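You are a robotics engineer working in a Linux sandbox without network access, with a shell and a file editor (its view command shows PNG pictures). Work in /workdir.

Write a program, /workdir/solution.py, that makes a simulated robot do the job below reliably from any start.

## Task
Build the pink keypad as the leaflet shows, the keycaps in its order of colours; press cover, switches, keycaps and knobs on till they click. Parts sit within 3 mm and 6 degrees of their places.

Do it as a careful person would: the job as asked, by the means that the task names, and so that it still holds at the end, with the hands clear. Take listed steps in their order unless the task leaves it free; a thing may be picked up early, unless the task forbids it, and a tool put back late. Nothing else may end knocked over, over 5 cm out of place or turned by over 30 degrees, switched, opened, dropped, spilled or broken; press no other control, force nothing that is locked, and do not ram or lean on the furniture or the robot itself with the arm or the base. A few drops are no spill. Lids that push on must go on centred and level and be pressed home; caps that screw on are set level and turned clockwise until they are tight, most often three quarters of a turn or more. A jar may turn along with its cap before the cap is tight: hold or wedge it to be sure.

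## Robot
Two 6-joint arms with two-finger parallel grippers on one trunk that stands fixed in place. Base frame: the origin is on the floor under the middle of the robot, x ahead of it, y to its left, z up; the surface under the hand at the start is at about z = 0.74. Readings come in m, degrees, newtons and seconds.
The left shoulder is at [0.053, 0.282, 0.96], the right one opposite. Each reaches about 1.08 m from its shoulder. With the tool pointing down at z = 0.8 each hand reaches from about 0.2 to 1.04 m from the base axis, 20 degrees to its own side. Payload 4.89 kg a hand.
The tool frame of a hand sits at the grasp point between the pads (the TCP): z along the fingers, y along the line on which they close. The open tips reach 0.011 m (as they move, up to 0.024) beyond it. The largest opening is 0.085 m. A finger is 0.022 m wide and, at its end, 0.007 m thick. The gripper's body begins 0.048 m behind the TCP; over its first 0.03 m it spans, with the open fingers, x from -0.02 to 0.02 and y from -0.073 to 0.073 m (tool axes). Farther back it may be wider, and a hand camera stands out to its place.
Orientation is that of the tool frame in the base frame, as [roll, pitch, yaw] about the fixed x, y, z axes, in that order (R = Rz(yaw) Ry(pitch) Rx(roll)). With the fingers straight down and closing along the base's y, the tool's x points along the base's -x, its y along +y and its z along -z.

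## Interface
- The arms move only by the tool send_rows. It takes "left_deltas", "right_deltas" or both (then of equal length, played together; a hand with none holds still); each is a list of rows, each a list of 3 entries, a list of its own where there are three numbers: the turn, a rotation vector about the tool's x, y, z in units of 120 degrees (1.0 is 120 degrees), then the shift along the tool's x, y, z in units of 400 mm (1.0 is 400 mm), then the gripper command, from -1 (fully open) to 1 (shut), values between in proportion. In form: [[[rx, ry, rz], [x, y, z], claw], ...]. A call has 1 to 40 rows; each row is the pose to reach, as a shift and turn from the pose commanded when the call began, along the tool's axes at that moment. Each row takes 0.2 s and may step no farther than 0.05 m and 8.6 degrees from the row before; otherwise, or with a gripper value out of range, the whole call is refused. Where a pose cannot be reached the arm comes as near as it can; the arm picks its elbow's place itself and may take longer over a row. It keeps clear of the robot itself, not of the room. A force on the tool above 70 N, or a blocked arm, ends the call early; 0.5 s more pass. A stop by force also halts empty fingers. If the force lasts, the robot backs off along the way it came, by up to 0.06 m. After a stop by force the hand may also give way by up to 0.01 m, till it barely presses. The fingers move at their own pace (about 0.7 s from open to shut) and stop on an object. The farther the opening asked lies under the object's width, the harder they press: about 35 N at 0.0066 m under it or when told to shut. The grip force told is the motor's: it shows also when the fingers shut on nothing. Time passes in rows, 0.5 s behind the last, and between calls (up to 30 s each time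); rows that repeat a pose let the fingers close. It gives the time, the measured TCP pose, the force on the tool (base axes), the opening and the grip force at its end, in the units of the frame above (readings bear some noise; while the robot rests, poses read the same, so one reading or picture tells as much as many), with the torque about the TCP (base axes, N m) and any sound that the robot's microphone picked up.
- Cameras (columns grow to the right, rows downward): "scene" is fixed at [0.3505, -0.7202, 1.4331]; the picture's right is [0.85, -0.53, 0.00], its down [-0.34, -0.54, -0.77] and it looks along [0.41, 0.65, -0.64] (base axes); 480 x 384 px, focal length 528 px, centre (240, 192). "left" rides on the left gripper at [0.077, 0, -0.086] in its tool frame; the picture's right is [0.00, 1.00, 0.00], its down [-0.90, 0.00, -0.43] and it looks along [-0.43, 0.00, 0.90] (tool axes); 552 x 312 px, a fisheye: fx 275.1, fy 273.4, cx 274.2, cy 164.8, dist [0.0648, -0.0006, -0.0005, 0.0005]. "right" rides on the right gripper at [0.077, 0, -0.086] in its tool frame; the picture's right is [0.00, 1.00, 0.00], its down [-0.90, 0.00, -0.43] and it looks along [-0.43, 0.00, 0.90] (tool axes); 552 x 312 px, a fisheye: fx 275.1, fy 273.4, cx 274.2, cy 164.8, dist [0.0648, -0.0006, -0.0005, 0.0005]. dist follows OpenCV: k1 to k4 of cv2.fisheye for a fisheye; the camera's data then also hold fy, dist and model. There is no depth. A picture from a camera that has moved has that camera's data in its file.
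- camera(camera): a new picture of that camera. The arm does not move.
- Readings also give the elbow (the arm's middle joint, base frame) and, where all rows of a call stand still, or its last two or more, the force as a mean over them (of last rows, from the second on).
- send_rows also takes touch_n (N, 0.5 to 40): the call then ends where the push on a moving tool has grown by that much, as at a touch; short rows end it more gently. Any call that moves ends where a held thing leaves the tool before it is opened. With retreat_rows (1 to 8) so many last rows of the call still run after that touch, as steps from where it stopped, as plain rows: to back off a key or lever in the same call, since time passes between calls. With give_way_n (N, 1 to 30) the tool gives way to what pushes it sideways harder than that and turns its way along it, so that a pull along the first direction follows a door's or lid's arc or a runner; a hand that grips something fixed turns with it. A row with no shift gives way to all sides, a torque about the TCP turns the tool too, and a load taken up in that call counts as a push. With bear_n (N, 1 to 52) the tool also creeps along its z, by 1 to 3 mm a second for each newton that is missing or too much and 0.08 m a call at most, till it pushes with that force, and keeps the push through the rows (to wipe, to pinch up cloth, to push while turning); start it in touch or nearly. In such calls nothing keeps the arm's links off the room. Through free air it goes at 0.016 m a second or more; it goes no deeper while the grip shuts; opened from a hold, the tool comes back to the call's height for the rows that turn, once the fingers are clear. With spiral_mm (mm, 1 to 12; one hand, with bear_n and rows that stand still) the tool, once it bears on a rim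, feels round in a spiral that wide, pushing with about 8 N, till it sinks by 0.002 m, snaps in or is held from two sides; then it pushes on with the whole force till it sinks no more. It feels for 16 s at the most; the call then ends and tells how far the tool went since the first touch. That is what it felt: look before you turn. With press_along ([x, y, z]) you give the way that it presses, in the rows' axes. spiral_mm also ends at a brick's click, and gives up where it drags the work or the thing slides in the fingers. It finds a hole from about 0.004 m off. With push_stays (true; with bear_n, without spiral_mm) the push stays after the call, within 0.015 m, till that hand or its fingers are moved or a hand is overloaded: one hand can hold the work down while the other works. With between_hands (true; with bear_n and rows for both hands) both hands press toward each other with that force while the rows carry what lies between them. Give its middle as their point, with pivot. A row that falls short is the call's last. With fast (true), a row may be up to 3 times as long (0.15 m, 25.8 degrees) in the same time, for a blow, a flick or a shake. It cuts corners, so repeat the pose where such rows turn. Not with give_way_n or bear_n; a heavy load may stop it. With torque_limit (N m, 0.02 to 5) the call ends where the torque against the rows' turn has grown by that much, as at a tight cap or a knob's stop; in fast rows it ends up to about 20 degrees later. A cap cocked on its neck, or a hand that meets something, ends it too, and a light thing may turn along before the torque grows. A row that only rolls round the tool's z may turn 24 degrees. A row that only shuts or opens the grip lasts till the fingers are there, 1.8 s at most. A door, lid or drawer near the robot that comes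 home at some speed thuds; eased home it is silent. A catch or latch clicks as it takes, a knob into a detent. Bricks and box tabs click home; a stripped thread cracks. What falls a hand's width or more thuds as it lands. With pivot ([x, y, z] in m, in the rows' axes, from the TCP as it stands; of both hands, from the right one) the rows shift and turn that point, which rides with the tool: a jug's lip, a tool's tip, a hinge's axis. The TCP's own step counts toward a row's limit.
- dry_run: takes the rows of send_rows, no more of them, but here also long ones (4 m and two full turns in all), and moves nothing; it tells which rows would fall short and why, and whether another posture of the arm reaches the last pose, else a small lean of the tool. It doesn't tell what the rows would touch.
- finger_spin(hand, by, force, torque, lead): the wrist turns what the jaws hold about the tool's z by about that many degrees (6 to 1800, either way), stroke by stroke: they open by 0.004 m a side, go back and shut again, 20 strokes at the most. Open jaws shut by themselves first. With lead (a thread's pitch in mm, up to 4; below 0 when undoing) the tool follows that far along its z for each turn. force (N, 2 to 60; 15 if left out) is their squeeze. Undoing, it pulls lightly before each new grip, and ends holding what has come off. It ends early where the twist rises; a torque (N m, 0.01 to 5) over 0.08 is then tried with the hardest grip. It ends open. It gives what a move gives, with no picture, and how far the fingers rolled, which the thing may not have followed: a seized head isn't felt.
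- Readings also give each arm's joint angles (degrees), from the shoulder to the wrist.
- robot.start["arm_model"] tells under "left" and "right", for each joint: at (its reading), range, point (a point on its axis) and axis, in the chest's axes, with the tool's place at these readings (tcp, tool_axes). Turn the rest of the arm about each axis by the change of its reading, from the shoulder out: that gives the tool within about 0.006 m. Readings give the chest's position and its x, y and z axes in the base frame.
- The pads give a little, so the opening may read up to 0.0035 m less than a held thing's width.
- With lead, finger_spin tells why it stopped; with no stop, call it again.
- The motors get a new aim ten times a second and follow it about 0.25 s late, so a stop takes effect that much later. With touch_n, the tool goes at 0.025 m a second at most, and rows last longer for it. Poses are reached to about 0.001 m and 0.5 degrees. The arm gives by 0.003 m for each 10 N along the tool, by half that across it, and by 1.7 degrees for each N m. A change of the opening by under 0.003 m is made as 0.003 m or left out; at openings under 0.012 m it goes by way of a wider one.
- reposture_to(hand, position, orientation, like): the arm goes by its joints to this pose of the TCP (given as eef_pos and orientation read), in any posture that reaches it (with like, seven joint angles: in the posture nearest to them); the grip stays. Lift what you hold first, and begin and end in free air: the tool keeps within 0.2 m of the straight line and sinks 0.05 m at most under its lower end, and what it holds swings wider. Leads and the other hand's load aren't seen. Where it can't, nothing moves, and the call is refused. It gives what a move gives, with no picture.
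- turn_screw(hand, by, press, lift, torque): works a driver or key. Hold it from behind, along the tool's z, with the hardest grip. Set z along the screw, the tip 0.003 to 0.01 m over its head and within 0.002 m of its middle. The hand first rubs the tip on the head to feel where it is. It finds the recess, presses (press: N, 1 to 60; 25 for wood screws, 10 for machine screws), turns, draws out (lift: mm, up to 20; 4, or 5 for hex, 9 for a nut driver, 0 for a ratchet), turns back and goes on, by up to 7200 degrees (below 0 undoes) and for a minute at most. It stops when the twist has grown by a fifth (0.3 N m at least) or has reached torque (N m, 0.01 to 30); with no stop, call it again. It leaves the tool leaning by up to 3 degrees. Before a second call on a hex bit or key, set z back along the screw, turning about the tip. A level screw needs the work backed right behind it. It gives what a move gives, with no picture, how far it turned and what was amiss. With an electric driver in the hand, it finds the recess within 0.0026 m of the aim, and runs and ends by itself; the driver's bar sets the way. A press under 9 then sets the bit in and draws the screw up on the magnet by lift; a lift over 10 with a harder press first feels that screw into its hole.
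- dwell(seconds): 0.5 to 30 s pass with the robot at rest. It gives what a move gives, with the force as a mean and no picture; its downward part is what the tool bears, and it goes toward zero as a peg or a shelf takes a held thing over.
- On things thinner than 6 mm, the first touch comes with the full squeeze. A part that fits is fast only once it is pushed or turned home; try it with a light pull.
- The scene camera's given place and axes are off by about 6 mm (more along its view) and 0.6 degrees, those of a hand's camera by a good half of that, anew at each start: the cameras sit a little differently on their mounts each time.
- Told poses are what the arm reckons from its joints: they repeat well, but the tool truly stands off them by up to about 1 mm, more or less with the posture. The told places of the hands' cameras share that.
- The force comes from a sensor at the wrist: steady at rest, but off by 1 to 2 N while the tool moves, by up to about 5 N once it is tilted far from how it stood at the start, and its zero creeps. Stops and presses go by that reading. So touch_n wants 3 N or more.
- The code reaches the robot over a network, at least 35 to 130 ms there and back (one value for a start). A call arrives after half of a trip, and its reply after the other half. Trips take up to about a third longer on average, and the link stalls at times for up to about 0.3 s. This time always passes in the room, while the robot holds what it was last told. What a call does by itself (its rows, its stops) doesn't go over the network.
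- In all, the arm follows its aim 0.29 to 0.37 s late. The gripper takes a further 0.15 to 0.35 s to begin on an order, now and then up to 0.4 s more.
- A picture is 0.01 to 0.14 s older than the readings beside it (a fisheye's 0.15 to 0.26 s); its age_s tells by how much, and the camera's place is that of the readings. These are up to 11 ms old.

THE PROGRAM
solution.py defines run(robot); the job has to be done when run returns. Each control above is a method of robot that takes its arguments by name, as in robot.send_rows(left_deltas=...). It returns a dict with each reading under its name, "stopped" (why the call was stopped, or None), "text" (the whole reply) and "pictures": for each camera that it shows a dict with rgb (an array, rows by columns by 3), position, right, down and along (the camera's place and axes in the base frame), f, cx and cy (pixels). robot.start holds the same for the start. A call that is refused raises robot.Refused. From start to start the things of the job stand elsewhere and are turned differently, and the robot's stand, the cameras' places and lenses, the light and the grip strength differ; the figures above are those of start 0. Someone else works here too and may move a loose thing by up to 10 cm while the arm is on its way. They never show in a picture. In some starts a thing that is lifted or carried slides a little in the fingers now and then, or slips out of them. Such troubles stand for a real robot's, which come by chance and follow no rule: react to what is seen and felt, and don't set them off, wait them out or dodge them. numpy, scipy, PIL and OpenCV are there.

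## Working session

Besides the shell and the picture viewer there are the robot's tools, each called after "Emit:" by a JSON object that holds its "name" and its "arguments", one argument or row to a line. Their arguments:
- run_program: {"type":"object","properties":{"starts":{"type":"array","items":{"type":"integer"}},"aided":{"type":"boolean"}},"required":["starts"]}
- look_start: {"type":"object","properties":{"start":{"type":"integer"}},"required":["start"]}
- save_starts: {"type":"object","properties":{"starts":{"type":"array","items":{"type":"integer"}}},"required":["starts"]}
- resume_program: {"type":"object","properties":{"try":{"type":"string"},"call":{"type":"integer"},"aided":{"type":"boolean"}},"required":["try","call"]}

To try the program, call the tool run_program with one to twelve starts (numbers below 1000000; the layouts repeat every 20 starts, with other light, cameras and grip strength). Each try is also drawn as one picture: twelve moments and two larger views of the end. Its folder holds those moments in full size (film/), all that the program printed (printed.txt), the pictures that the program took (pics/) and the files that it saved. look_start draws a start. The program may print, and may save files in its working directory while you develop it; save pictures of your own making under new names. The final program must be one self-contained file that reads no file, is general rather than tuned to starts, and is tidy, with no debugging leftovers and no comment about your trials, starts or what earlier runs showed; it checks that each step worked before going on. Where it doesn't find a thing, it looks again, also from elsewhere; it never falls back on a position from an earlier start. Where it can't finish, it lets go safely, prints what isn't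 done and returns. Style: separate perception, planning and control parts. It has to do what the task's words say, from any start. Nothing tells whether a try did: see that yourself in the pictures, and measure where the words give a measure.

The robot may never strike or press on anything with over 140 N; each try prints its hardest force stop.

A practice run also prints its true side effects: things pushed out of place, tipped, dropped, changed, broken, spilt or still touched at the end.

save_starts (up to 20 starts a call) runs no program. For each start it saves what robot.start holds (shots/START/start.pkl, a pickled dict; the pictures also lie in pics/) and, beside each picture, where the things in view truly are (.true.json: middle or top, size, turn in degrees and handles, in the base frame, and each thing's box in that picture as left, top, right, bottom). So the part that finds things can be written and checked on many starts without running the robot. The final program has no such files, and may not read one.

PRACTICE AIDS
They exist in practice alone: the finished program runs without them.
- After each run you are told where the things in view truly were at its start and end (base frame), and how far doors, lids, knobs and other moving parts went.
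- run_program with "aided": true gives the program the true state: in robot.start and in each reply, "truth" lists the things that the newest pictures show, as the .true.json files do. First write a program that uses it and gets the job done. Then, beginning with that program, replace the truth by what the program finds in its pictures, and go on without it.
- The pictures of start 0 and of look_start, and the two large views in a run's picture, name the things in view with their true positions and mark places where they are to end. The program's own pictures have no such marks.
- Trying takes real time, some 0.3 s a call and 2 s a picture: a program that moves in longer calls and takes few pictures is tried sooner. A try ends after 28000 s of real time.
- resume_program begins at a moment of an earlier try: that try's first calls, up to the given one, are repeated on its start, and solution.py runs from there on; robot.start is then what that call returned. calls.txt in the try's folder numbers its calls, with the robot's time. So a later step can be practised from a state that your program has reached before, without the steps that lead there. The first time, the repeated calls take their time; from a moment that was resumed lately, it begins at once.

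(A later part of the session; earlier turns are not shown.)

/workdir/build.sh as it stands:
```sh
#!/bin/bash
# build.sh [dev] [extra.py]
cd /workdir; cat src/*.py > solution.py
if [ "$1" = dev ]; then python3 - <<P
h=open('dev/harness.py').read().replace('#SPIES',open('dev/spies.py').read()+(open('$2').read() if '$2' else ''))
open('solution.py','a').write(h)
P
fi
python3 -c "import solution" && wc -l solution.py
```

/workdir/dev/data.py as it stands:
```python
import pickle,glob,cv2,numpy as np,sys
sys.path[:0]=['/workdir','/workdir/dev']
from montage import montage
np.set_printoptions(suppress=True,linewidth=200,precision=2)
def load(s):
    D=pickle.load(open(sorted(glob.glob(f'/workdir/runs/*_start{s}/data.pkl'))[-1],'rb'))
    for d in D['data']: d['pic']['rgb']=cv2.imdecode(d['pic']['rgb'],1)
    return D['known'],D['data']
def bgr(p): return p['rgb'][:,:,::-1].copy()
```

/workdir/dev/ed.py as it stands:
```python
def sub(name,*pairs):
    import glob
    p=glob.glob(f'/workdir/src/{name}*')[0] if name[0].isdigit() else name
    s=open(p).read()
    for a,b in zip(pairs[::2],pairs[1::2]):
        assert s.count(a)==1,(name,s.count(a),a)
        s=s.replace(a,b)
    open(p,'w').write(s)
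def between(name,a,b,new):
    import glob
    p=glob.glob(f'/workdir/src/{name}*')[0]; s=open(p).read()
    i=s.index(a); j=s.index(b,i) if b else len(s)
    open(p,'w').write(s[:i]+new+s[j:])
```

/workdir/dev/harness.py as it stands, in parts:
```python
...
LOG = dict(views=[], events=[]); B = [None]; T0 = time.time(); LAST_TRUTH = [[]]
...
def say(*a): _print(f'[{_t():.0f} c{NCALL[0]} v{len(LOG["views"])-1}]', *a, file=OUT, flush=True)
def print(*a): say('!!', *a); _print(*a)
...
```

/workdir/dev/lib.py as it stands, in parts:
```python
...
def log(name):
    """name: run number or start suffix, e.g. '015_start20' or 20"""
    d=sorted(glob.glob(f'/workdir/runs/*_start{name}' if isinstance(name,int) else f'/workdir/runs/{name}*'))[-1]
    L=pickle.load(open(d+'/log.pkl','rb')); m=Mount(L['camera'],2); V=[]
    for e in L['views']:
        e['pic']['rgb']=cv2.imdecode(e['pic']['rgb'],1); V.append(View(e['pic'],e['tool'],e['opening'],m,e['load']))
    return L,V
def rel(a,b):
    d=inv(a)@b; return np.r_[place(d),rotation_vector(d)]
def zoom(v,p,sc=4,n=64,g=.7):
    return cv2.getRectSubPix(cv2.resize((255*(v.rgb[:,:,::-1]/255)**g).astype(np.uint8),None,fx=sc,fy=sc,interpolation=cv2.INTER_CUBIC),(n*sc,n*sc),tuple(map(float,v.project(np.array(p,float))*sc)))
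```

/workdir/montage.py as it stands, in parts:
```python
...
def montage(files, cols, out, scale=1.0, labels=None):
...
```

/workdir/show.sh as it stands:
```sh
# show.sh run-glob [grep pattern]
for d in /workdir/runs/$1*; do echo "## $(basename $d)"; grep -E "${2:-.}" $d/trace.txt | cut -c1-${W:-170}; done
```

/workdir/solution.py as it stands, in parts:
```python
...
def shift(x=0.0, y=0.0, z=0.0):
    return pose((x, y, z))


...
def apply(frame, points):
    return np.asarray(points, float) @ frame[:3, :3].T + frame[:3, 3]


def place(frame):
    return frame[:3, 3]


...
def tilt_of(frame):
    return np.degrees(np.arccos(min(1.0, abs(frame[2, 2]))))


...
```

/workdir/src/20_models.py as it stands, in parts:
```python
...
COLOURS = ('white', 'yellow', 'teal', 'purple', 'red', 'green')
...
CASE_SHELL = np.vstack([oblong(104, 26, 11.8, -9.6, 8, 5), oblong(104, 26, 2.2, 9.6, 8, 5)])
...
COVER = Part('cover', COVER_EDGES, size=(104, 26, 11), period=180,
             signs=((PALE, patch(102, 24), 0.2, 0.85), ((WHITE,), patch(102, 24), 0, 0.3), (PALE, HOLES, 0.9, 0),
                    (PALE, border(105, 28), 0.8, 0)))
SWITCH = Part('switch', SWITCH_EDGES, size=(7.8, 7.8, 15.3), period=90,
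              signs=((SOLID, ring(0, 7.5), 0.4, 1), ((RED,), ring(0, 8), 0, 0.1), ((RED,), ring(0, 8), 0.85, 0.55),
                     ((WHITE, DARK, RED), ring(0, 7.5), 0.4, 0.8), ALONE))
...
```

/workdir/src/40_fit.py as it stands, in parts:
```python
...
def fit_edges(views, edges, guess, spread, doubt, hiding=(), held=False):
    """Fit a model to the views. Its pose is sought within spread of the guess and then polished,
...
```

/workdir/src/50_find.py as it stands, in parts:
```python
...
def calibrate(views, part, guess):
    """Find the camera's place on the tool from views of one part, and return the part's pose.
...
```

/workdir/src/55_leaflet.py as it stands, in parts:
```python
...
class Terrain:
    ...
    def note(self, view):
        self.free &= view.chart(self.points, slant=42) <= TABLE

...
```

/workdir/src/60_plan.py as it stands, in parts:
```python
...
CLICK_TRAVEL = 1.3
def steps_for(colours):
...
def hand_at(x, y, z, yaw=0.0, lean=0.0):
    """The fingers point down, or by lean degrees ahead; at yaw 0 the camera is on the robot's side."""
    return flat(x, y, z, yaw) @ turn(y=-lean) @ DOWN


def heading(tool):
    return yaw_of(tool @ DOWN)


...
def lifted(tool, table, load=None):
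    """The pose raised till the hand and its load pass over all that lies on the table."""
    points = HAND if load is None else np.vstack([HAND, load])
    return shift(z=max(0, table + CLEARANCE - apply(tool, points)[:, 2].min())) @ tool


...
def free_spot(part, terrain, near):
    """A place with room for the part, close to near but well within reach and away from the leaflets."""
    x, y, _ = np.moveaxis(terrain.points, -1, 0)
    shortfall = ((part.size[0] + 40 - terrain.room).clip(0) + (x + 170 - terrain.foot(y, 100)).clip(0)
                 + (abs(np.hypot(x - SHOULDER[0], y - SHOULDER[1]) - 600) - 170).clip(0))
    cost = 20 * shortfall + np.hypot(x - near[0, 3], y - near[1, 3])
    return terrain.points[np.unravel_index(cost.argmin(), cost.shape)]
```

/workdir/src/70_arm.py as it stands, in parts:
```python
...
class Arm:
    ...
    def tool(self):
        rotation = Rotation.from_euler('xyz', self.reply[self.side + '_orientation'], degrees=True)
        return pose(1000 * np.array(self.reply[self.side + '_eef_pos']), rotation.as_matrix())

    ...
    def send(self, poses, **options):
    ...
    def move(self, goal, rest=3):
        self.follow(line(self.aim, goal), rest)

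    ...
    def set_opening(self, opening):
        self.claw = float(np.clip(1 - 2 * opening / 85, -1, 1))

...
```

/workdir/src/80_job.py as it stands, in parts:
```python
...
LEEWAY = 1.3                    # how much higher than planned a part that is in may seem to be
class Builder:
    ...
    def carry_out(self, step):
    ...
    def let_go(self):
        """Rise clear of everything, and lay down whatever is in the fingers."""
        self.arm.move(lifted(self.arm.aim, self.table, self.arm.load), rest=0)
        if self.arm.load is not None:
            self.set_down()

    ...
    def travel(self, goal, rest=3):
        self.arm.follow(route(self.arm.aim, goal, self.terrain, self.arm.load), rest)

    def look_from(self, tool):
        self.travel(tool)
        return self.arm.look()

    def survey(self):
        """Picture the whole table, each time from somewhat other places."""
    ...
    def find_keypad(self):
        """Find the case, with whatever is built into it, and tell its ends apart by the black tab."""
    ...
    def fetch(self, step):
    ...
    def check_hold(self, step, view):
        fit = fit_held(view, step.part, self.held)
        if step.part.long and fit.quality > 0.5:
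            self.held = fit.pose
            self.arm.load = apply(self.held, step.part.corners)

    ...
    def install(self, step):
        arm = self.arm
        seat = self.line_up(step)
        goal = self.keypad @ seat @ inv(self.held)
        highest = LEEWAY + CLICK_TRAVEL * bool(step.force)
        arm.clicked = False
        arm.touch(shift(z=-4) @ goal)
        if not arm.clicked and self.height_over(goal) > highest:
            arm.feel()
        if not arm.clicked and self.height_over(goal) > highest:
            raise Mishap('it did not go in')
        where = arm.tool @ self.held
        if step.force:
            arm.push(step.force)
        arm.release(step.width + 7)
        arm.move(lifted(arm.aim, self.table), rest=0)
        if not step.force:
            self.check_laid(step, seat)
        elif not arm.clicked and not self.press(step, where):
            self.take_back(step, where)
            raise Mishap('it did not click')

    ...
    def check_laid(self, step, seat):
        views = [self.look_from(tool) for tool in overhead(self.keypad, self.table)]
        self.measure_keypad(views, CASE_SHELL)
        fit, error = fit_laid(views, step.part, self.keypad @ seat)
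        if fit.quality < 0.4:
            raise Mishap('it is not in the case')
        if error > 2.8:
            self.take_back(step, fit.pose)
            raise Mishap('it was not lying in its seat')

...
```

View /workdir/viz/a.png

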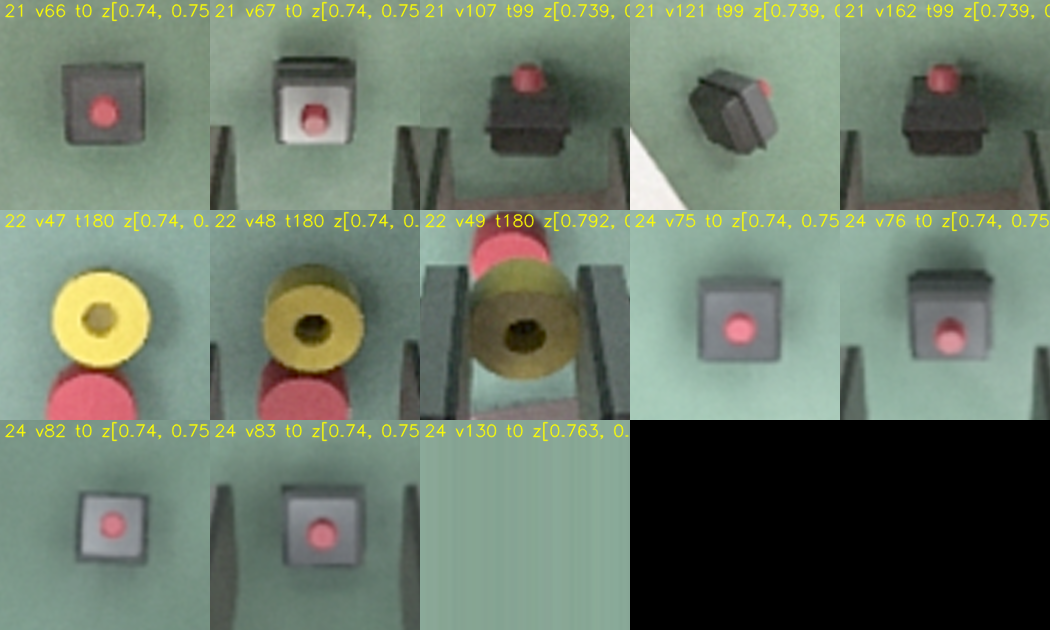

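```bash
cd /workdir; for s in 23 24; do awk '/=== battery/{f=1} /=== board/{f=0} f' runs/024_start$s/trace.txt | grep -E "in_fingers|fit_held|fit_laid|settle|measure_k|spiral|touch foot" | sed 's/  */ /g; s/\[[0-9]* c[0-9]* //' | cut -c1-150 | head -$((s==23?36:12)); done; cd dev; python3 - <<'E'
from lib import *
for s in (23,24):
    L,V=log(s)
    for i,e in enumerate(L['views']):
        if e['done']==1 and ('line_up' in e['tag'] or 'check_laid' in e['tag']) and 'look_from' in e['tag']:
            print(s,i,e['tag'][10:18],[(t['centre'],t['yaw'],t['tilt'],t['foot_top_z']) for t in e['truth'] if t['name']=='keypad board'],[t['centre'] for t in e['truth'] if t['name']=='keypad case'])
E
```

```text
v28] in_fingers [-0.4 82.86 27.27] w 12.0
v29] fit_held q 0.80 n 68 d [-0.31 0.51 -0.15 -1.48 0.08 -0.14]
v30] measure_keypad True [ 0.01 -0.22 -0.69 0.02] last view q 0.93 n 229 [0. 0. 0.]
v30] fit_held q 0.84 n 71 d [ 0.01 -0.05 0.01 -0.14 -0. 0.01]
v31] fit_held q 0.80 n 68 d [ 0.47 -0.57 0.6 -0.35 -0.28 -0.17]
v31] measure_keypad True [-0.02 0.02 -0.02 -0. ] last view q 0.92 n 122 [-0.03 0.04 -0.02]
v31] settle [-0.2 -0.15 0.36 0.19 0.37 -0.19]
v31] touch foot 1.25 over seat
v31] send {'bear_n': 8, 'spiral_mm': 2.5} z 782.7 err [-2.5 2.21 1.58] F [-5.7, 1.0, 6.8] w 12.0 the right tool went since the first touch: [0.0021, 0
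v33] measure_keypad True [-2.67 1.15 0.44 0.13] last view q 0.71 n 112 [-0.27 -0.08 0.02]
v33] fit_laid q 0.84 err 7.9 [ 0.26 -3.2 1.69 7.64 -0.6 2.37]
v33] in_fingers [-0.36 82.65 26.98] w 12.0
v34] fit_held q 0.75 n 65 d [-0.23 -0.29 0.26 -2.32 -0.01 0.01]
v35] touch foot -16.31 over seat
v47] in_fingers [ 0.47 83.12 26.33] w 12.0
v48] fit_held q 0.88 n 76 d [-0.19 0.12 0.47 -1.25 -0.12 0.02]
v49] measure_keypad True [-0.96 -0.48 -0.07 0.09] last view q 0.97 n 264 [0.02 0. 0. ]
v49] fit_held q 0.87 n 75 d [ 0.04 -0.05 0.01 -0.09 0.03 0.01]
v50] fit_held q 0.80 n 68 d [ 0.06 -0.16 0.19 -0.12 -0.21 -0.11]
v50] measure_keypad True [ 0.04 -0.01 0.01 0. ] last view q 0.93 n 125 [ 0.19 -0.02 0. ]
v50] settle [-0.38 0.03 0.09 0.21 0.06 0.41]
v50] touch foot 0.88 over seat
v52] measure_keypad True [ 0.36 0.48 0.05 -0.11] last view q 0.75 n 118 [-0.12 0. 0.01]
v52] fit_laid q 0.68 err 3.1 [ 0.29 0.11 1.24 -2.04 -0.65 0.1 ]
v52] in_fingers [ 1.11 83.32 25.98] w 12.0
v53] fit_held q 0.76 n 65 d [-0.2 -0.04 -1.03 0.19 0.01 0.25]
v54] touch foot -16.30 over seat
v66] in_fingers [ 0.16 82.58 27.44] w 12.0
v67] fit_held q 0.84 n 71 d [-0.15 -0.1 0.3 -1.36 -0.51 -0.18]
v68] measure_keypad True [-0.09 -0.25 -0.49 0.09] last view q 0.97 n 268 [-0. -0. 0.]
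v68] fit_held q 0.84 n 72 d [-0. 0.01 -0.07 0.03 0.11 0.11]
v69] fit_held q 0.80 n 68 d [ 0.19 -0.16 0.22 -0.07 -0.13 -0.08]
v69] measure_keypad True [0.04 0.03 0.18 0.01] last view q 0.89 n 122 [-0.07 0.19 0.02]
v69] settle [-0.15 -0.07 0.02 0.02 0. 0.16]
v69] touch foot 1.20 over seat
v71] measure_keypad True [ 0.22 0.58 0.37 -0.02] last view q 0.80 n 125 [-0.45 -0.03 0.01]
v30] in_fingers [ 0.32 -83.29 26.86] w 12.0
v31] fit_held q 0.88 n 64 d [ 0.24 0.09 0.34 -0.87 0. -0.01]
v32] measure_keypad True [ 0.56 0.72 -0.32 0.11] last view q 0.93 n 264 [ 0. -0. 0.]
v32] fit_held q 0.82 n 61 d [-0.05 0.3 -0.19 0.01 0.03 0.18]
v33] fit_held q 0.88 n 67 d [-1.23 -1.25 1.67 -0.67 0.48 0.43]
v33] measure_keypad True [-0.02 -0.01 0.09 0. ] last view q 0.83 n 113 [-0.01 0.08 -0.07]
v33] settle [-0.15 -0.11 -0.47 -0.11 0.24 -0.03]
v33] touch foot 6.87 over seat
v33] send {'bear_n': 8, 'spiral_mm': 2.5} z 781.7 err [1.12 2.65 5.65] F [4.6, -0.7, 7.4] w 12.0 the right tool went since the first touch: [0.0011, -
v35] measure_keypad True [ 3.16 -0.3 0.79 -0.2 ] last view q 0.67 n 114 [-0.77 0.03 -0.03]
v35] fit_laid q 0.71 err 6.7 [-2.7 1.81 2.2 -0.56 -1.29 1.4 ]
v35] in_fingers [ 1.19 -81.83 26.76] w 12.0
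23 30 line_up/ [([0.798, -0.118, 0.803], -86.0, 0, [0.792, 0.813])] [[0.752, -0.121, 0.75]]
23 32 check_la [([0.75, -0.118, 0.768], -84.0, 8, [0.755, 0.781])] [[0.752, -0.117, 0.75]]
23 33 check_la [([0.75, -0.118, 0.768], -84.0, 8, [0.755, 0.781])] [[0.752, -0.117, 0.75]]
23 49 line_up/ [([0.8, -0.115, 0.802], -86.0, 0, [0.792, 0.812])] [[0.752, -0.117, 0.75]]
23 51 check_la [([0.755, -0.118, 0.766], -86.0, 0, [0.756, 0.776])] [[0.752, -0.117, 0.75]]
23 52 check_la [([0.755, -0.118, 0.766], -86.0, 0, [0.756, 0.776])] [[0.752, -0.117, 0.75]]
23 68 line_up/ [([0.801, -0.114, 0.802], -86.0, 0, [0.791, 0.812])] [[0.752, -0.117, 0.75]]
23 70 check_la [([0.755, -0.117, 0.766], -86.0, 0, [0.756, 0.776])] [[0.752, -0.117, 0.75]]
23 71 check_la [([0.755, -0.117, 0.766], -86.0, 0, [0.756, 0.776])] [[0.752, -0.117, 0.75]]
23 87 line_up/ [([0.799, -0.115, 0.802], -86.0, 0, [0.791, 0.813])] [[0.752, -0.117, 0.75]]
23 89 check_la [([0.755, -0.117, 0.766], -86.0, 0, [0.756, 0.776])] [[0.752, -0.117, 0.75]]
23 90 check_la [([0.755, -0.117, 0.766], -86.0, 0, [0.756, 0.776])] [[0.752, -0.117, 0.75]]
24 32 line_up/ [([0.712, -0.054, 0.802], 88.0, 1, [0.792, 0.813])] [[0.759, -0.054, 0.75]]
24 34 check_la [([0.755, -0.054, 0.769], 90.0, 2, [0.756, 0.781])] [[0.759, -0.054, 0.75]]
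24 35 check_la [([0.755, -0.054, 0.769], 90.0, 2, [0.756, 0.781])] [[0.759, -0.054, 0.75]]
24 51 line_up/ [([0.8, -0.052, 0.802], 89.0, 1, [0.792, 0.812])] [[0.759, -0.053, 0.75]]
24 53 check_la [([0.756, -0.053, 0.766], 88.0, 0, [0.756, 0.776])] [[0.759, -0.053, 0.75]]
24 54 check_la [([0.756, -0.053, 0.766], 88.0, 0, [0.756, 0.776])] [[0.759, -0.053, 0.75]]
```

```bash
cd /workdir/dev; cat > slides.py <<'E'
from lib import *
for d in sorted(glob.glob(f'/workdir/runs/{sys.argv[1]}*')):
    L=pickle.load(open(d+'/log.pkl','rb')); n=0; last=None
    for i,e in enumerate(L['views']):
        if e['load'] is None or not e['truth']: continue
        c=apply(e['tool'],e['load'].mean(0)); t=min(e['truth'],key=lambda t:norm(np.array(t['centre'])*1e3-c))
        err=(np.array(t['centre'])*1e3-c)@e['tool'][:3,:3]; n+=1
        if norm(err)>25: continue
        if (abs(err).max()>1.6 or t['tilt']>2) and tilt_of(e['tool'])<3:
            k=(t['name'],t['tilt'],e['done'])
            if k!=last: print(d[-11:],i,e['tag'][:17],t['name'],err.round(1),'tilt',t['tilt'],'w %.1f'%e['opening'])
            last=k
E
python3 slides.py 02[34]; cat > y1.py <<'E'
from lib import *
for s in (21,22,23,24):
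    L,V=log(s); I=[i for i,e in enumerate(L['views']) if 'check_laid' in e['tag']]
    for i in I[::2]:
        e=L['views'][i]; st=steps_for(COLOURS)[e['done']]; vs=V[i:i+2]
        k=fit_edges(vs,CASE_SHELL,e['keypad'],(4,4,0,0,0,2),(9,9,.3,.05,.05,9)).pose
        f=fit_edges(vs,st.part.edges,k@st.seat,(1.2,1.2,0,0,0,.5),(1,1,.3,.1,.1,.5))
        print(s,i,st.part.name,'%.2f'%f.quality,rel(k@st.seat,f.pose)[[0,1,2,5]],[t['tilt'] for t in e['truth'] if st.part.name in t['name']])
E
python3 y1.py
```

```text
024_start21 24 grasp keypad battery [ 0.2  0.1 -1.7] tilt 0 w 18.0
024_start22 22 grasp keypad battery [ 0.6 -0.1 -1.8] tilt 0 w 18.0
024_start22 49 grasp yellow keycap [0.5 0.4 0.6] tilt 180 w 17.6
024_start22 50 look_from/catches yellow keycap [0.1 0.1 0.6] tilt 179 w 17.6
024_start22 51 look_from/catches yellow keycap [-0.3  0.4  1.1] tilt 180 w 17.6
024_start22 73 look_from/catches yellow keycap [-0.3 -0.2  0.6] tilt 179 w 17.6
024_start22 74 look_from/set_dow yellow keycap [-0.4 -0.2  1.1] tilt 180 w 17.6
024_start22 143 survey yellow keycap [3.  0.1 2. ] tilt 179 w 18.0
024_start22 144 survey yellow keycap [ 2.7 -0.1  2.6] tilt 180 w 18.0
024_start22 150 look_from/catches yellow keycap [2.7 0.4 2.6] tilt 179 w 18.0
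024_start22 151 look_from/catches yellow keycap [3.4 0.2 2.3] tilt 180 w 18.0
024_start22 152 look_from/set_dow yellow keycap [2.6 0.4 1.9] tilt 179 w 18.0
024_start22 155 grasp yellow keycap [ 0.3 -0.1  0.5] tilt 180 w 17.6
024_start22 177 look_from/catches yellow keycap [-1.2  0.3  0. ] tilt 179 w 17.6
024_start22 178 look_from/set_dow yellow keycap [-1.1 -0.5 -0.3] tilt 180 w 17.6
024_start23 72 grasp/check_laid/ keypad board [0.2 0.6 2.6] tilt 0 w 12.0
024_start24 26 line_up/install keypad battery [-1.6  0.4 -0.6] tilt 0 w 18.1
024_start24 64 look_from/line_up keypad cover [ 1.7 -0.6  0.4] tilt 0 w 51.9
21 27 battery 0.78 [-0.14 -0.67 -0.4   0.49] [0]
21 34 board 0.65 [ 0.11 -0.35  0.09  0.16] [0]
22 25 battery 0.73 [-0.36 -0.41 -0.09 -0.78] [0]
22 33 board 0.63 [-0.59  0.08  0.14 -0.01] [0]
23 25 battery 0.78 [ 0.3   0.46 -0.43 -0.34] [0]
23 32 board 0.48 [ 0.16  0.1   0.31 -0.31] [8]
23 34 board 0.56 [ 2.28 -0.76  0.11  0.38] [8]
23 52 board 0.54 [ 0.34  0.04  0.43 -0.08] [0]
23 70 board 0.62 [-0.02  0.41 -0.02 -0.04] [0]
23 72 board 0.36 [ 1.26  0.99 -0.1  -0.04] [0]
23 90 board 0.75 [-0.1   0.15  0.47 -0.21] [0]
24 27 battery 0.82 [ 0.12 -0.12  0.01  0.02] [0]
24 34 board 0.72 [-2.39  1.89  0.94  1.38] [2]
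24 36 board 0.50 [ 0.62 -0.15 -0.15 -0.35] [2]
24 54 board 0.77 [-2.33  0.15  0.88  0.13] [0]
```

```bash
cd /workdir; cat > dev/x2.py <<'E'
def _exp(self):
    arm = self.arm; rng = np.random.default_rng(int(abs(arm.tool[0, 3]) * 1000 + arm.robot.start['pictures']['right']['f'] * 1000))
    self.other_arm.move(hand_at(400, 500, 1050), rest=0); self.survey(); self.calibrate(); self.find_keypad()
    self.steps = steps_for(COLOURS); LOG['drops'] = []
    def drop(step, on):
        try:
            self.fetch(step)
            if on: p = apply(self.keypad, (rng.uniform(-85, 85), rng.uniform(-16, 16), 0))
            else: p = free_spot(COVER, self.terrain, shift(rng.uniform(450, 700), rng.uniform(-350, 100))) + (*rng.uniform(-40, 40, 2), 0)
            lean = rng.uniform(-30, 50) * (rng.random() < (.5 if on else 1))
            self.travel(lifted(hand_at(*p + (0, 0, rng.uniform(75, 100)), rng.uniform(-100, 100), lean), self.table, arm.load))
            arm.load = None; arm.set_opening(40); arm.send([arm.aim, shift(*rng.uniform(-12, 12, 2)) @ arm.aim] + [shift(*rng.uniform(-20, 20, 2)) @ arm.aim] * 4)
        except (Mishap, Stuck) as m:
            print(m); self.let_go(); return
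        arm.set_opening(85); near = place(arm.aim); i0 = len(LOG['views'])
        old = [t for t in LAST_TRUTH[0]]
        self.look_from(hand_at(near[0] + 45, near[1], self.table + 130))
        T = [t for t in LAST_TRUTH[0] if step.part.name in t['name'] and not (step.part is SWITCH and t['tilt'] == 0 and abs(t['centre'][2] - .766) < .0005)]
        if not T: return
        t = min(T, key=lambda t: norm(np.array(t['centre'][:2]) * 1e3 - near[:2])); c = np.array(t['centre']) * 1e3 + (*rng.uniform(-6, 6, 2), 0)
        for dx, dy in ((-25, 95), (-25, -95), (-115, 0), (-15, 0)):
            self.look_from(hand_at(c[0] + dx + 77, c[1] + dy, self.table + 78))
        LOG['drops'].append(dict(part=step.part.name, first=i0, near=near, guess=c, truth=t, done=[self.steps.index(s) for s in self.done]))
        say('!!', step.part.name, 'on' if on else 'table', t['tilt'], t['foot_top_z'][0], 'rolled %.0f' % norm(c[:2] - near[:2]))
        self.terrain.note(self.look_from(hand_at(near[0] + 45, near[1], self.table + 130)))
    S = self.steps; mode = rng.integers(3)
    if mode == 0:
        for i in (0, 3, 9, 15, 4, 10, 11, 5, 12, 16, 13, 6, 14, 7, 8): drop(S[i], False)
    else:
        for s in S[:4 + 2 * (mode - 1)]: self.carry_out(s)
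        for i in (7, 8, 9, 15, 11, 13): drop(S[i], True)
        for i in (16, 12, 14, 10): drop(S[i], False)
Builder.build = _exp
Builder.inspect = lambda s: []
E
cd dev; cat > y3.py <<'E'
from ed import *
sub('80','''        highest = LEEWAY + CLICK_TRAVEL * bool(step.force)
''','''        highest = 2.6 if step.force else 2.1
''','if error > 2.8:','if error > 5:','''        if step.part.long and fit.quality > 0.5:''','''        if step.part is COVER and fit.quality > 0.5:''')
E
python3 y3.py; cd ..; ./build.sh dev dev/x2.py
```

```text
1464 solution.py
```

Emit:
{"name": "run_program", "arguments": {
  "starts": [20,25,26,28,29,30,31,34],
  "aided": true
}}

```text
start 20: the program ran to its end; ended at 591 s after 396 calls; force stops 0; side effects: none; picture: runs/025_start20/film.png
truly, at the start (base frame, m): keypad case middle [0.704, -0.101, 0.75], turned -88.0 degrees; keypad battery middle [0.728, -0.279, 0.745], turned -3.0 degrees; keypad board middle [0.531, 0.033, 0.75], turned -145.0 degrees; keypad cover middle [0.62, -0.1, 0.746], turned -90.0 degrees; key switch middle [0.655, 0.107, 0.748], turned 141.0 degrees; white keycap middle [0.505, -0.113, 0.745], turned 86.0 degrees; key switch middle [0.706, 0.045, 0.748], turned 89.0 degrees; yellow keycap middle [0.547, -0.111, 0.745], turned 161.0 degrees; key switch middle [0.672, 0.063, 0.748], turned -24.0 degrees; teal keycap middle [0.931, -0.373, 0.745], turned -1.0 degrees; key switch middle [0.829, 0.213, 0.748], turned -95.0 degrees; purple keycap middle [0.682, -0.336, 0.745], turned 155.0 degrees; key switch middle [0.768, -0.027, 0.748], turned -71.0 degrees; red keycap middle [0.555, -0.066, 0.745], turned 157.0 degrees; key switch middle [0.752, 0.071, 0.748], turned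 -104.0 degrees; green keycap middle [0.779, -0.212, 0.745], turned 73.0 degrees
truly, at the end (base frame, m): keypad case middle [0.705, -0.101, 0.75], turned -88.0 degrees; keypad battery middle [0.707, -0.101, 0.75], turned 92.0 degrees; keypad board middle [0.707, -0.101, 0.766], turned -88.0 degrees; keypad cover middle [0.707, -0.101, 0.758], turned -88.0 degrees; key switch middle [0.655, 0.107, 0.748], turned 141.0 degrees; white keycap middle [0.688, -0.065, 0.768], turned 21.0 degrees; key switch middle [0.703, -0.161, 0.771], turned -54.0 degrees; yellow keycap middle [0.463, -0.345, 0.749], turned 107.0 degrees; key switch middle [0.705, -0.046, 0.766], turned 1.0 degrees; teal keycap middle [0.748, -0.128, 0.749], turned 178.0 degrees; key switch middle [0.829, 0.213, 0.748], turned -95.0 degrees; purple keycap middle [0.415, 0.147, 0.745], turned -174.0 degrees; key switch middle [0.746, 0.043, 0.747], turned -93.0 degrees; red keycap middle [0.739, -0.098, 0.749], turned -89.0 degrees; key switch middle [0.752, 0.071, 0.748], turned -104.0 degrees; green keycap middle [0.447, -0.212, 0.745], turned 94.0 degrees
END done 4 real 399

start 25: the program ran to its end; ended at 580 s after 376 calls; force stops 0; side effects: kp key4 on the floor; picture: runs/025_start25/film.png
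truly, at the start (base frame, m): keypad case middle [0.593, -0.134, 0.75], turned -92.0 degrees; keypad battery middle [0.675, -0.344, 0.745], turned 27.0 degrees; keypad board middle [0.446, 0.09, 0.75], turned 179.0 degrees; keypad cover middle [0.409, -0.153, 0.746], turned -105.0 degrees; key switch middle [0.57, 0.066, 0.748], turned 165.0 degrees; white keycap middle [0.615, -0.289, 0.745], turned 140.0 degrees; key switch middle [0.663, 0.116, 0.748], turned 145.0 degrees; yellow keycap middle [0.546, -0.382, 0.745], turned 75.0 degrees; key switch middle [0.523, -0.041, 0.748], turned 165.0 degrees; teal keycap middle [0.662, -0.026, 0.745], turned 153.0 degrees; key switch middle [0.632, 0.157, 0.748], turned 90.0 degrees; purple keycap middle [0.667, -0.452, 0.745], turned -121.0 degrees; key switch middle [0.71, 0.112, 0.748], turned 148.0 degrees; red keycap middle [0.691, -0.134, 0.745], turned -123.0 degrees; key switch middle [0.582, 0.002, 0.748], turned -137.0 degrees; green keycap middle [0.483, -0.382, 0.745], turned 126.0 degrees
truly, at the end (base frame, m): keypad case middle [0.592, -0.134, 0.75], turned -92.0 degrees; keypad battery middle [0.595, -0.134, 0.75], turned -92.0 degrees; keypad board middle [0.595, -0.134, 0.766], turned -91.0 degrees; keypad cover middle [0.595, -0.134, 0.758], turned -91.0 degrees; key switch middle [0.57, 0.066, 0.748], turned 165.0 degrees; white keycap middle [0.605, -0.212, 0.77], turned -152.0 degrees; key switch middle [0.596, -0.166, 0.768], turned 109.0 degrees; yellow keycap middle [0.345, -0.09, 0.745], turned 63.0 degrees; key switch middle [0.596, -0.101, 0.766], turned 178.0 degrees; teal keycap middle [0.642, -0.124, 0.745], turned 6.0 degrees; key switch middle [0.596, -0.079, 0.766], turned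 88.0 degrees; purple keycap middle [0.667, -0.452, 0.745], turned -121.0 degrees; key switch middle [0.595, -0.123, 0.766], turned 178.0 degrees; red keycap middle [0.005, -0.356, 0.009], turned -43.0 degrees; key switch middle [0.594, -0.148, 0.768], turned 178.0 degrees; green keycap middle [0.483, -0.382, 0.745], turned 126.0 degrees
Stopped because the arm fell short. Not done: switch, switch, switch, white keycap, yellow keycap, teal keycap, purple keycap, red keycap, green keycap, knob, knob.
END done 6 real 393

start 26: the program ran to its end; ended at 669 s after 439 calls; force stops 0; side effects: none; picture: runs/025_start26/film.png
truly, at the start (base frame, m): keypad case middle [0.685, -0.091, 0.75], turned 91.0 degrees; keypad battery middle [0.785, -0.262, 0.745], turned -14.0 degrees; keypad board middle [0.751, 0.131, 0.754], turned -58.0 degrees; keypad cover middle [0.493, 0.172, 0.746], turned 124.0 degrees; key switch middle [0.491, -0.04, 0.748], turned 70.0 degrees; white keycap middle [0.452, -0.306, 0.745], turned 102.0 degrees; key switch middle [0.651, 0.224, 0.748], turned 65.0 degrees; yellow keycap middle [0.602, 0.013, 0.745], turned -175.0 degrees; key switch middle [0.456, -0.037, 0.748], turned 156.0 degrees; teal keycap middle [0.574, -0.313, 0.745], turned 8.0 degrees; key switch middle [0.555, 0.042, 0.748], turned -144.0 degrees; purple keycap middle [0.46, -0.133, 0.745], turned -155.0 degrees; key switch middle [0.531, -0.008, 0.748], turned 170.0 degrees; red keycap middle [0.791, -0.038, 0.745], turned 171.0 degrees; key switch middle [0.575, -0.087, 0.748], turned -21.0 degrees; green keycap middle [0.657, -0.353, 0.745], turned 73.0 degrees
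truly, at the end (base frame, m): keypad case middle [0.685, -0.091, 0.75], turned 91.0 degrees; keypad battery middle [0.683, -0.092, 0.75], turned -89.0 degrees; keypad board middle [0.682, -0.091, 0.766], turned 91.0 degrees; keypad cover middle [0.683, -0.091, 0.758], turned 91.0 degrees; key switch middle [0.683, -0.102, 0.766], turned 91.0 degrees; white keycap middle [0.687, -0.06, 0.768], turned -27.0 degrees; key switch middle [0.651, 0.224, 0.748], turned 65.0 degrees; yellow keycap middle [0.334, -0.164, 0.745], turned 11.0 degrees; key switch middle [0.636, -0.102, 0.747], turned -105.0 degrees; teal keycap middle [0.718, -0.121, 0.749], turned 120.0 degrees; key switch middle [0.634, -0.171, 0.748], turned -117.0 degrees; purple keycap middle [0.371, 0.129, 0.745], turned -108.0 degrees; key switch middle [0.683, -0.124, 0.766], turned -179.0 degrees; red keycap middle [0.691, -0.022, 0.768], turned -129.0 degrees; key switch middle [0.684, -0.146, 0.766], turned -179.0 degrees; green keycap middle [0.317, 0.091, 0.745], turned -166.0 degrees
END done 6 real 454

start 28: the program ran to its end; ended at 568 s after 391 calls; force stops 0; side effects: none; picture: runs/025_start28/film.png
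truly, at the start (base frame, m): keypad case middle [0.647, -0.01, 0.75], turned 88.0 degrees; keypad battery middle [0.694, -0.161, 0.745], turned -8.0 degrees; keypad board middle [0.672, 0.18, 0.75], turned -170.0 degrees; keypad cover middle [0.491, -0.165, 0.746], turned 59.0 degrees; key switch middle [0.493, 0.056, 0.748], turned 123.0 degrees; white keycap middle [0.678, -0.232, 0.745], turned -11.0 degrees; key switch middle [0.564, 0.08, 0.748], turned 50.0 degrees; yellow keycap middle [0.64, -0.352, 0.745], turned 162.0 degrees; key switch middle [0.446, -0.025, 0.748], turned 119.0 degrees; teal keycap middle [0.612, -0.217, 0.745], turned -54.0 degrees; key switch middle [0.664, 0.226, 0.748], turned -92.0 degrees; purple keycap middle [0.745, -0.073, 0.745], turned 163.0 degrees; key switch middle [0.697, 0.224, 0.748], turned -13.0 degrees; red keycap middle [0.483, -0.299, 0.745], turned -132.0 degrees; key switch middle [0.451, 0.173, 0.748], turned 130.0 degrees; green keycap middle [0.777, -0.237, 0.745], turned 153.0 degrees
truly, at the end (base frame, m): keypad case middle [0.647, -0.01, 0.75], turned 88.0 degrees; keypad battery middle [0.692, -0.171, 0.745], turned -7.0 degrees; keypad board middle [0.672, 0.18, 0.75], turned -170.0 degrees; keypad cover middle [0.439, -0.122, 0.746], turned 67.0 degrees; key switch middle [0.514, -0.193, 0.747], turned -175.0 degrees; white keycap middle [0.268, 0.123, 0.745], turned -50.0 degrees; key switch middle [0.528, 0.05, 0.747], turned 74.0 degrees; yellow keycap middle [0.584, -0.176, 0.745], turned -134.0 degrees; key switch middle [0.376, 0.255, 0.748], turned -96.0 degrees; teal keycap middle [0.303, 0.001, 0.745], turned 27.0 degrees; key switch middle [0.571, -0.388, 0.749], turned -129.0 degrees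; purple keycap middle [0.336, -0.11, 0.745], turned -136.0 degrees; key switch middle [0.532, 0.12, 0.748], turned 28.0 degrees; red keycap middle [0.341, 0.181, 0.745], turned 166.0 degrees; key switch middle [0.372, 0.101, 0.747], turned 52.0 degrees; green keycap middle [0.59, -0.238, 0.745], turned 110.0 degrees
it slipped out of the fingers
it slipped out of the fingers
END done 0 real 363

start 29: the program ran to its end; ended at 343 s after 215 calls; force stops 0; side effects: none; picture: runs/025_start29/film.png
truly, at the start (base frame, m): keypad case middle [0.784, -0.144, 0.75], turned -88.0 degrees; keypad battery middle [0.854, -0.396, 0.745], turned -144.0 degrees; keypad board middle [0.558, 0.001, 0.75], turned -88.0 degrees; keypad cover middle [0.67, -0.149, 0.746], turned -88.0 degrees; key switch middle [0.614, 0.021, 0.748], turned 44.0 degrees; white keycap middle [0.866, -0.128, 0.745], turned -171.0 degrees; key switch middle [0.675, -0.001, 0.748], turned 147.0 degrees; yellow keycap middle [0.583, -0.335, 0.745], turned 79.0 degrees; key switch middle [0.623, 0.098, 0.748], turned 64.0 degrees; teal keycap middle [0.84, -0.305, 0.745], turned 99.0 degrees; key switch middle [0.789, 0.053, 0.748], turned -19.0 degrees; purple keycap middle [0.693, -0.303, 0.745], turned -151.0 degrees; key switch middle [0.807, 0.137, 0.748], turned -104.0 degrees; red keycap middle [0.734, 0.026, 0.745], turned -170.0 degrees; key switch middle [0.595, -0.038, 0.748], turned 169.0 degrees; green keycap middle [0.648, -0.299, 0.745], turned 90.0 degrees
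truly, at the end (base frame, m): keypad case middle [0.785, -0.144, 0.75], turned -88.0 degrees; keypad battery middle [0.788, -0.143, 0.75], turned -88.0 degrees; keypad board middle [0.787, -0.144, 0.766], turned -88.0 degrees; keypad cover middle [0.787, -0.144, 0.758], turned -88.0 degrees; key switch middle [0.895, -0.087, 0.747], turned -26.0 degrees; white keycap middle [0.866, -0.128, 0.745], turned -171.0 degrees; key switch middle [0.786, -0.089, 0.766], turned -178.0 degrees; yellow keycap middle [0.589, -0.144, 0.745], turned 82.0 degrees; key switch middle [0.633, -0.161, 0.747], turned 143.0 degrees; teal keycap middle [0.84, -0.305, 0.745], turned 99.0 degrees; key switch middle [0.789, 0.053, 0.748], turned -19.0 degrees; purple keycap middle [0.693, -0.303, 0.745], turned -151.0 degrees; key switch middle [0.807, 0.137, 0.748], turned -104.0 degrees; red keycap middle [0.734, 0.026, 0.745], turned -170.0 degrees; key switch middle [0.595, -0.038, 0.748], turned 169.0 degrees; green keycap middle [0.648, -0.299, 0.745], turned 90.0 degrees
Stopped because the arm fell short. Not done: switch, switch, switch, switch, switch, white keycap, yellow keycap, teal keycap, purple keycap, red keycap, green keycap, knob, knob.
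END done 4 real 230

start 30: the program ran to its end; ended at 623 s after 429 calls; force stops 0; side effects: none; picture: runs/025_start30/film.png
truly, at the start (base frame, m): keypad case middle [0.661, -0.001, 0.75], turned -96.0 degrees; keypad battery middle [0.686, -0.29, 0.745], turned -32.0 degrees; keypad board middle [0.475, 0.144, 0.759], turned -175.0 degrees; keypad cover middle [0.569, -0.06, 0.746], turned -96.0 degrees; key switch middle [0.645, 0.2, 0.748], turned -97.0 degrees; white keycap middle [0.459, -0.311, 0.745], turned -142.0 degrees; key switch middle [0.624, 0.137, 0.748], turned -141.0 degrees; yellow keycap middle [0.539, -0.198, 0.745], turned -163.0 degrees; key switch middle [0.406, 0.147, 0.748], turned 111.0 degrees; teal keycap middle [0.765, -0.261, 0.745], turned 11.0 degrees; key switch middle [0.784, -0.012, 0.748], turned -91.0 degrees; purple keycap middle [0.63, -0.27, 0.745], turned 30.0 degrees; key switch middle [0.698, 0.141, 0.748], turned -51.0 degrees; red keycap middle [0.48, -0.165, 0.745], turned 129.0 degrees; key switch middle [0.702, 0.206, 0.748], turned -140.0 degrees; green keycap middle [0.735, -0.083, 0.745], turned 160.0 degrees
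truly, at the end (base frame, m): keypad case middle [0.661, -0.001, 0.75], turned -96.0 degrees; keypad battery middle [0.434, -0.021, 0.749], turned 14.0 degrees; keypad board middle [0.475, 0.144, 0.759], turned -175.0 degrees; keypad cover middle [0.569, -0.06, 0.746], turned -96.0 degrees; key switch middle [0.801, -0.396, 0.748], turned -157.0 degrees; white keycap middle [0.315, -0.142, 0.745], turned -149.0 degrees; key switch middle [0.435, -0.036, 0.748], turned -174.0 degrees; yellow keycap middle [0.403, -0.256, 0.745], turned -171.0 degrees; key switch middle [0.407, 0.147, 0.748], turned 111.0 degrees; teal keycap middle [0.321, 0.067, 0.745], turned -151.0 degrees; key switch middle [0.368, 0.229, 0.747], turned 153.0 degrees; purple keycap middle [0.366, -0.104, 0.745], turned -174.0 degrees; key switch middle [0.461, 0.185, 0.748], turned -77.0 degrees; red keycap middle [0.611, -0.214, 0.745], turned -97.0 degrees; key switch middle [0.162, -0.075, 0.053], turned -152.0 degrees; green keycap middle [0.388, 0.034, 0.745], turned -94.0 degrees
END done 0 real 420

start 31: the program ran to its end; ended at 564 s after 379 calls; force stops 0; side effects: none; picture: runs/025_start31/film.png
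truly, at the start (base frame, m): keypad case middle [0.601, 0.005, 0.75], turned -87.0 degrees; keypad battery middle [0.66, -0.158, 0.745], turned 5.0 degrees; keypad board middle [0.436, 0.02, 0.761], turned -148.0 degrees; keypad cover middle [0.517, 0.004, 0.746], turned -93.0 degrees; key switch middle [0.671, 0.139, 0.748], turned -177.0 degrees; white keycap middle [0.69, -0.1, 0.745], turned -84.0 degrees; key switch middle [0.545, 0.203, 0.748], turned 75.0 degrees; yellow keycap middle [0.676, -0.202, 0.745], turned 111.0 degrees; key switch middle [0.543, 0.31, 0.748], turned 8.0 degrees; teal keycap middle [0.739, -0.155, 0.745], turned 35.0 degrees; key switch middle [0.707, 0.002, 0.748], turned 61.0 degrees; purple keycap middle [0.54, -0.144, 0.745], turned -150.0 degrees; key switch middle [0.633, 0.229, 0.748], turned 56.0 degrees; red keycap middle [0.708, -0.262, 0.745], turned -47.0 degrees; key switch middle [0.488, 0.141, 0.748], turned 57.0 degrees; green keycap middle [0.55, -0.292, 0.745], turned 76.0 degrees
truly, at the end (base frame, m): keypad case middle [0.601, 0.006, 0.75], turned -87.0 degrees; keypad battery middle [0.603, 0.006, 0.75], turned -87.0 degrees; keypad board middle [0.604, 0.006, 0.766], turned -87.0 degrees; keypad cover middle [0.603, 0.006, 0.758], turned -87.0 degrees; key switch middle [0.6, 0.061, 0.766], turned -176.0 degrees; white keycap middle [0.619, -0.007, 0.768], turned -92.0 degrees; key switch middle [0.548, 0.085, 0.747], turned -175.0 degrees; yellow keycap middle [0.429, 0.116, 0.745], turned 108.0 degrees; key switch middle [0.543, 0.31, 0.748], turned 8.0 degrees; teal keycap middle [0.673, 0.077, 0.749], turned 61.0 degrees; key switch middle [0.707, 0.002, 0.748], turned 61.0 degrees; purple keycap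 middle [0.26, -0.035, 0.745], turned -171.0 degrees; key switch middle [0.633, 0.229, 0.748], turned 56.0 degrees; red keycap middle [0.644, 0.032, 0.749], turned -10.0 degrees; key switch middle [0.604, 0.017, 0.768], turned 76.0 degrees; green keycap middle [0.316, 0.325, 0.749], turned 64.0 degrees
Stopped because the arm fell short. Not done: switch, switch, switch, switch, switch, white keycap, yellow keycap, teal keycap, purple keycap, red keycap, green keycap, knob, knob.
END done 4 real 376

start 34: the program ran to its end; ended at 581 s after 390 calls; force stops 0; side effects: none; picture: runs/025_start34/film.png
truly, at the start (base frame, m): keypad case middle [0.597, -0.106, 0.75], turned -90.0 degrees; keypad battery middle [0.608, -0.309, 0.745], turned 33.0 degrees; keypad board middle [0.71, 0.128, 0.762], turned 119.0 degrees; keypad cover middle [0.512, -0.144, 0.746], turned 93.0 degrees; key switch middle [0.448, -0.022, 0.748], turned -4.0 degrees; white keycap middle [0.381, -0.286, 0.745], turned 139.0 degrees; key switch middle [0.396, -0.097, 0.748], turned 125.0 degrees; yellow keycap middle [0.666, -0.018, 0.745], turned -54.0 degrees; key switch middle [0.393, 0.09, 0.748], turned 47.0 degrees; teal keycap middle [0.657, -0.158, 0.745], turned 76.0 degrees; key switch middle [0.712, -0.088, 0.748], turned -55.0 degrees; purple keycap middle [0.719, -0.316, 0.745], turned 67.0 degrees; key switch middle [0.434, 0.02, 0.748], turned 90.0 degrees; red keycap middle [0.394, -0.208, 0.745], turned -32.0 degrees; key switch middle [0.563, 0.139, 0.748], turned -51.0 degrees; green keycap middle [0.533, -0.28, 0.745], turned 146.0 degrees
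truly, at the end (base frame, m): keypad case middle [0.597, -0.106, 0.75], turned -90.0 degrees; keypad battery middle [0.6, -0.105, 0.75], turned 90.0 degrees; keypad board middle [0.6, -0.106, 0.766], turned -90.0 degrees; keypad cover middle [0.6, -0.106, 0.758], turned -90.0 degrees; key switch middle [0.598, -0.128, 0.771], turned -68.0 degrees; white keycap middle [0.665, -0.042, 0.745], turned 31.0 degrees; key switch middle [0.396, -0.097, 0.748], turned 125.0 degrees; yellow keycap middle [0.403, 0.354, 0.745], turned 7.0 degrees; key switch middle [0.729, -0.231, 0.748], turned -168.0 degrees; teal keycap middle [0.449, -0.148, 0.749], turned -36.0 degrees; key switch middle [0.712, -0.088, 0.748], turned -55.0 degrees; purple keycap middle [0.406, 0.297, 0.745], turned 71.0 degrees; key switch middle [0.434, 0.02, 0.748], turned 90.0 degrees; red keycap middle [0.613, -0.107, 0.768], turned -118.0 degrees; key switch middle [0.6, -0.051, 0.766], turned 90.0 degrees; green keycap middle [0.464, 0.173, 0.745], turned 140.0 degrees
Stopped because the arm fell short. Not done: switch, switch, switch, switch, switch, white keycap, yellow keycap, teal keycap, purple keycap, red keycap, green keycap, knob, knob.
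END done 4 real 402
```

```bash
cd /workdir; W=150 ./show.sh 025 "fell short|left the tool" ; cd dev; cat > drops.py <<'E'
from lib import *
def drops(starts=(20,25,26,28,29,30,31,34)):
    for s in starts:
        L,V=log(f'025_start{s}')
        for d in L['drops']:
            i=d['first']; yield s,L,d,V[i],V[i+1:i+5],L['views'][i]
if __name__=='__main__':
    from collections import defaultdict
    R=defaultdict(list); ims=[];lab=[]
    for s,L,d,v0,vs,e in drops():
        t=d['truth']; k=d['part'].split()[-1]
        R[k].append(f"{t['tilt']}"+(f"@{t['foot_top_z'][0]*1e3-740:.0f}" if t['foot_top_z'][0]>.742 else '')+'/%.0f'%norm(d['guess'][:2]-d['near'][:2]))
        if k in('knob','battery') or 'white' in d['part']:
            if len(ims)<60:
                for v in (vs[0],vs[3]): ims.append(zoom(v,np.array(t['centre'])*1e3,2,56)); lab.append(f"{k[:4]} {t['tilt']}")
    for k in R: print(k,' '.join(R[k]))
    montage(ims,10,'../viz/a.png',1,lab)
E
rm -f ../viz/a.png; python3 drops.py; python3 - <<'E'
from lib import *
for s in (25,29,31,34):
    L=pickle.load(open(f'/workdir/runs/025_start{s}/log.pkl','rb'))
    for ev in L['events']:
        if norm(ev[3])>12 and not ev[7]: print(s,ev[0],place(ev[4]),'%.0f'%heading(ev[4]),'tilt %.0f'%tilt_of(ev[4]),ev[3])
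E
```

```text
## 025_start20
## 025_start25
[574 c370 v119] !! Stopped because the arm fell short. Not done: switch, switch, switch, white keycap, yellow keycap, teal keycap, purple keycap, red 
## 025_start26
## 025_start28
[127 c83 v37]    send {} z 821.6 err [ 0.44 -0.04 -0.1 ] F [-0.5, 0.1, -0.1] w 0.0 stop stopped in row 5 (right hand): the held thing left the tool; t
[564 c388 v150]    send {} z 822.8 err [-129.23   14.91   63.48] F [0.0, 0.7, 0.1] w 0.0 stop stopped in row 6 (right hand): the held thing left the t
## 025_start29
[337 c209 v62] !! Stopped because the arm fell short. Not done: switch, switch, switch, switch, switch, white keycap, yellow keycap, teal keycap, purp
## 025_start30
## 025_start31
[559 c373 v127] !! Stopped because the arm fell short. Not done: switch, switch, switch, switch, switch, white keycap, yellow keycap, teal keycap, pur
## 025_start34
[576 c384 v125] !! Stopped because the arm fell short. Not done: switch, switch, switch, switch, switch, white keycap, yellow keycap, teal keycap, pur
switch 0@23/14 0@23/57 90@18/39 102@16/6 99/66 0/26 75/31 136/13 47/135 136/33 180/48 99/27 75/70 99/45 0/9 96/132 99/46 0/175 133@19/31 136@19/19 0/117 0@23/23
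keycap 0@23/22 90/45 90/21 180/22 180/67 90/20 13@23/20 0/49 180@23/13 91/33 0@23/7 180/57 180/56 0/108 0/75 0/75 180/35 0/28 0/45 180/64 0/30 0/36 180/19 180/17 180/90 0/113 0@23/25 90/62 90/46 0/130 180/45 90/157 0@23/19 0/30 0/16
battery 90/39
25 573.8 [ 214.9 -232.8  831.6] 0 tilt 0 [-156.93   30.35  -14.  ]
25 574.8 [ 215.1 -232.7  831.6] 0 tilt 0 [-157.13   30.45  -14.  ]
25 575.8 [ 215.1 -232.7  831.6] 0 tilt 0 [-157.13   30.45  -14.  ]
25 576.7 [ 215.1 -232.7  831.6] 0 tilt 0 [-157.13   30.45  -14.  ]
25 577.7 [ 215.1 -232.7  831.6] 0 tilt 0 [-157.13   30.45  -14.  ]
25 578.6 [ 215.1 -232.7  831.6] 0 tilt 0 [-157.13   30.45  -14.  ]
25 579.6 [ 215.1 -232.7  831.6] 0 tilt 0 [-157.13   30.45  -14.  ]
29 336.9 [899.1 -46.1 836.8] -0 tilt 0 [ 46.27 -51.34 -18.71]
29 337.9 [899.1 -46.2 836.7] -0 tilt 0 [ 46.27 -51.44 -18.61]
29 338.8 [899.1 -46.2 836.8] -0 tilt 0 [ 46.27 -51.44 -18.71]
29 339.8 [899.1 -46.2 836.8] -0 tilt 0 [ 46.27 -51.44 -18.71]
29 340.7 [899.1 -46.2 836.8] -0 tilt 0 [ 46.27 -51.44 -18.71]
29 341.7 [899.1 -46.2 836.8] -0 tilt 0 [ 46.27 -51.44 -18.71]
29 342.6 [899.1 -46.2 836.8] -0 tilt 0 [ 46.27 -51.44 -18.71]
31 558.6 [377.2 386.1 832. ] -0 tilt 0 [ -5.64 -33.01 -13.94]
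31 559.5 [377.2 386.  832. ] -0 tilt 0 [ -5.64 -33.11 -13.94]
31 560.4 [377.3 386.  832. ] -0 tilt 0 [ -5.74 -33.11 -13.94]
31 561.3 [377.2 386.  832. ] -0 tilt 0 [ -5.64 -33.11 -13.94]
31 562.2 [377.2 386.  832. ] -0 tilt 0 [ -5.64 -33.11 -13.94]
31 563.2 [377.2 386.  832. ] -0 tilt 0 [ -5.64 -33.11 -13.94]
31 564.1 [377.2 386.  832. ] -0 tilt 0 [ -5.64 -33.11 -13.94]
34 575.7 [450.6 404.9 830.8] 0 tilt 0 [  6.89 -49.99 -12.12]
34 576.6 [450.6 404.8 830.8] 0 tilt 0 [  6.89 -50.09 -12.12]
34 577.5 [450.7 404.8 830.8] 0 tilt 0 [  6.79 -50.09 -12.12]
34 578.4 [450.7 404.8 830.8] 0 tilt 0 [  6.79 -50.09 -12.12]
34 579.3 [450.7 404.8 830.8] 0 tilt 0 [  6.79 -50.09 -12.12]
34 580.1 [450.7 404.8 830.8] 0 tilt 0 [  6.79 -50.09 -12.12]
34 581.0 [450.7 404.8 830.8] 0 tilt 0 [  6.79 -50.09 -12.12]
```

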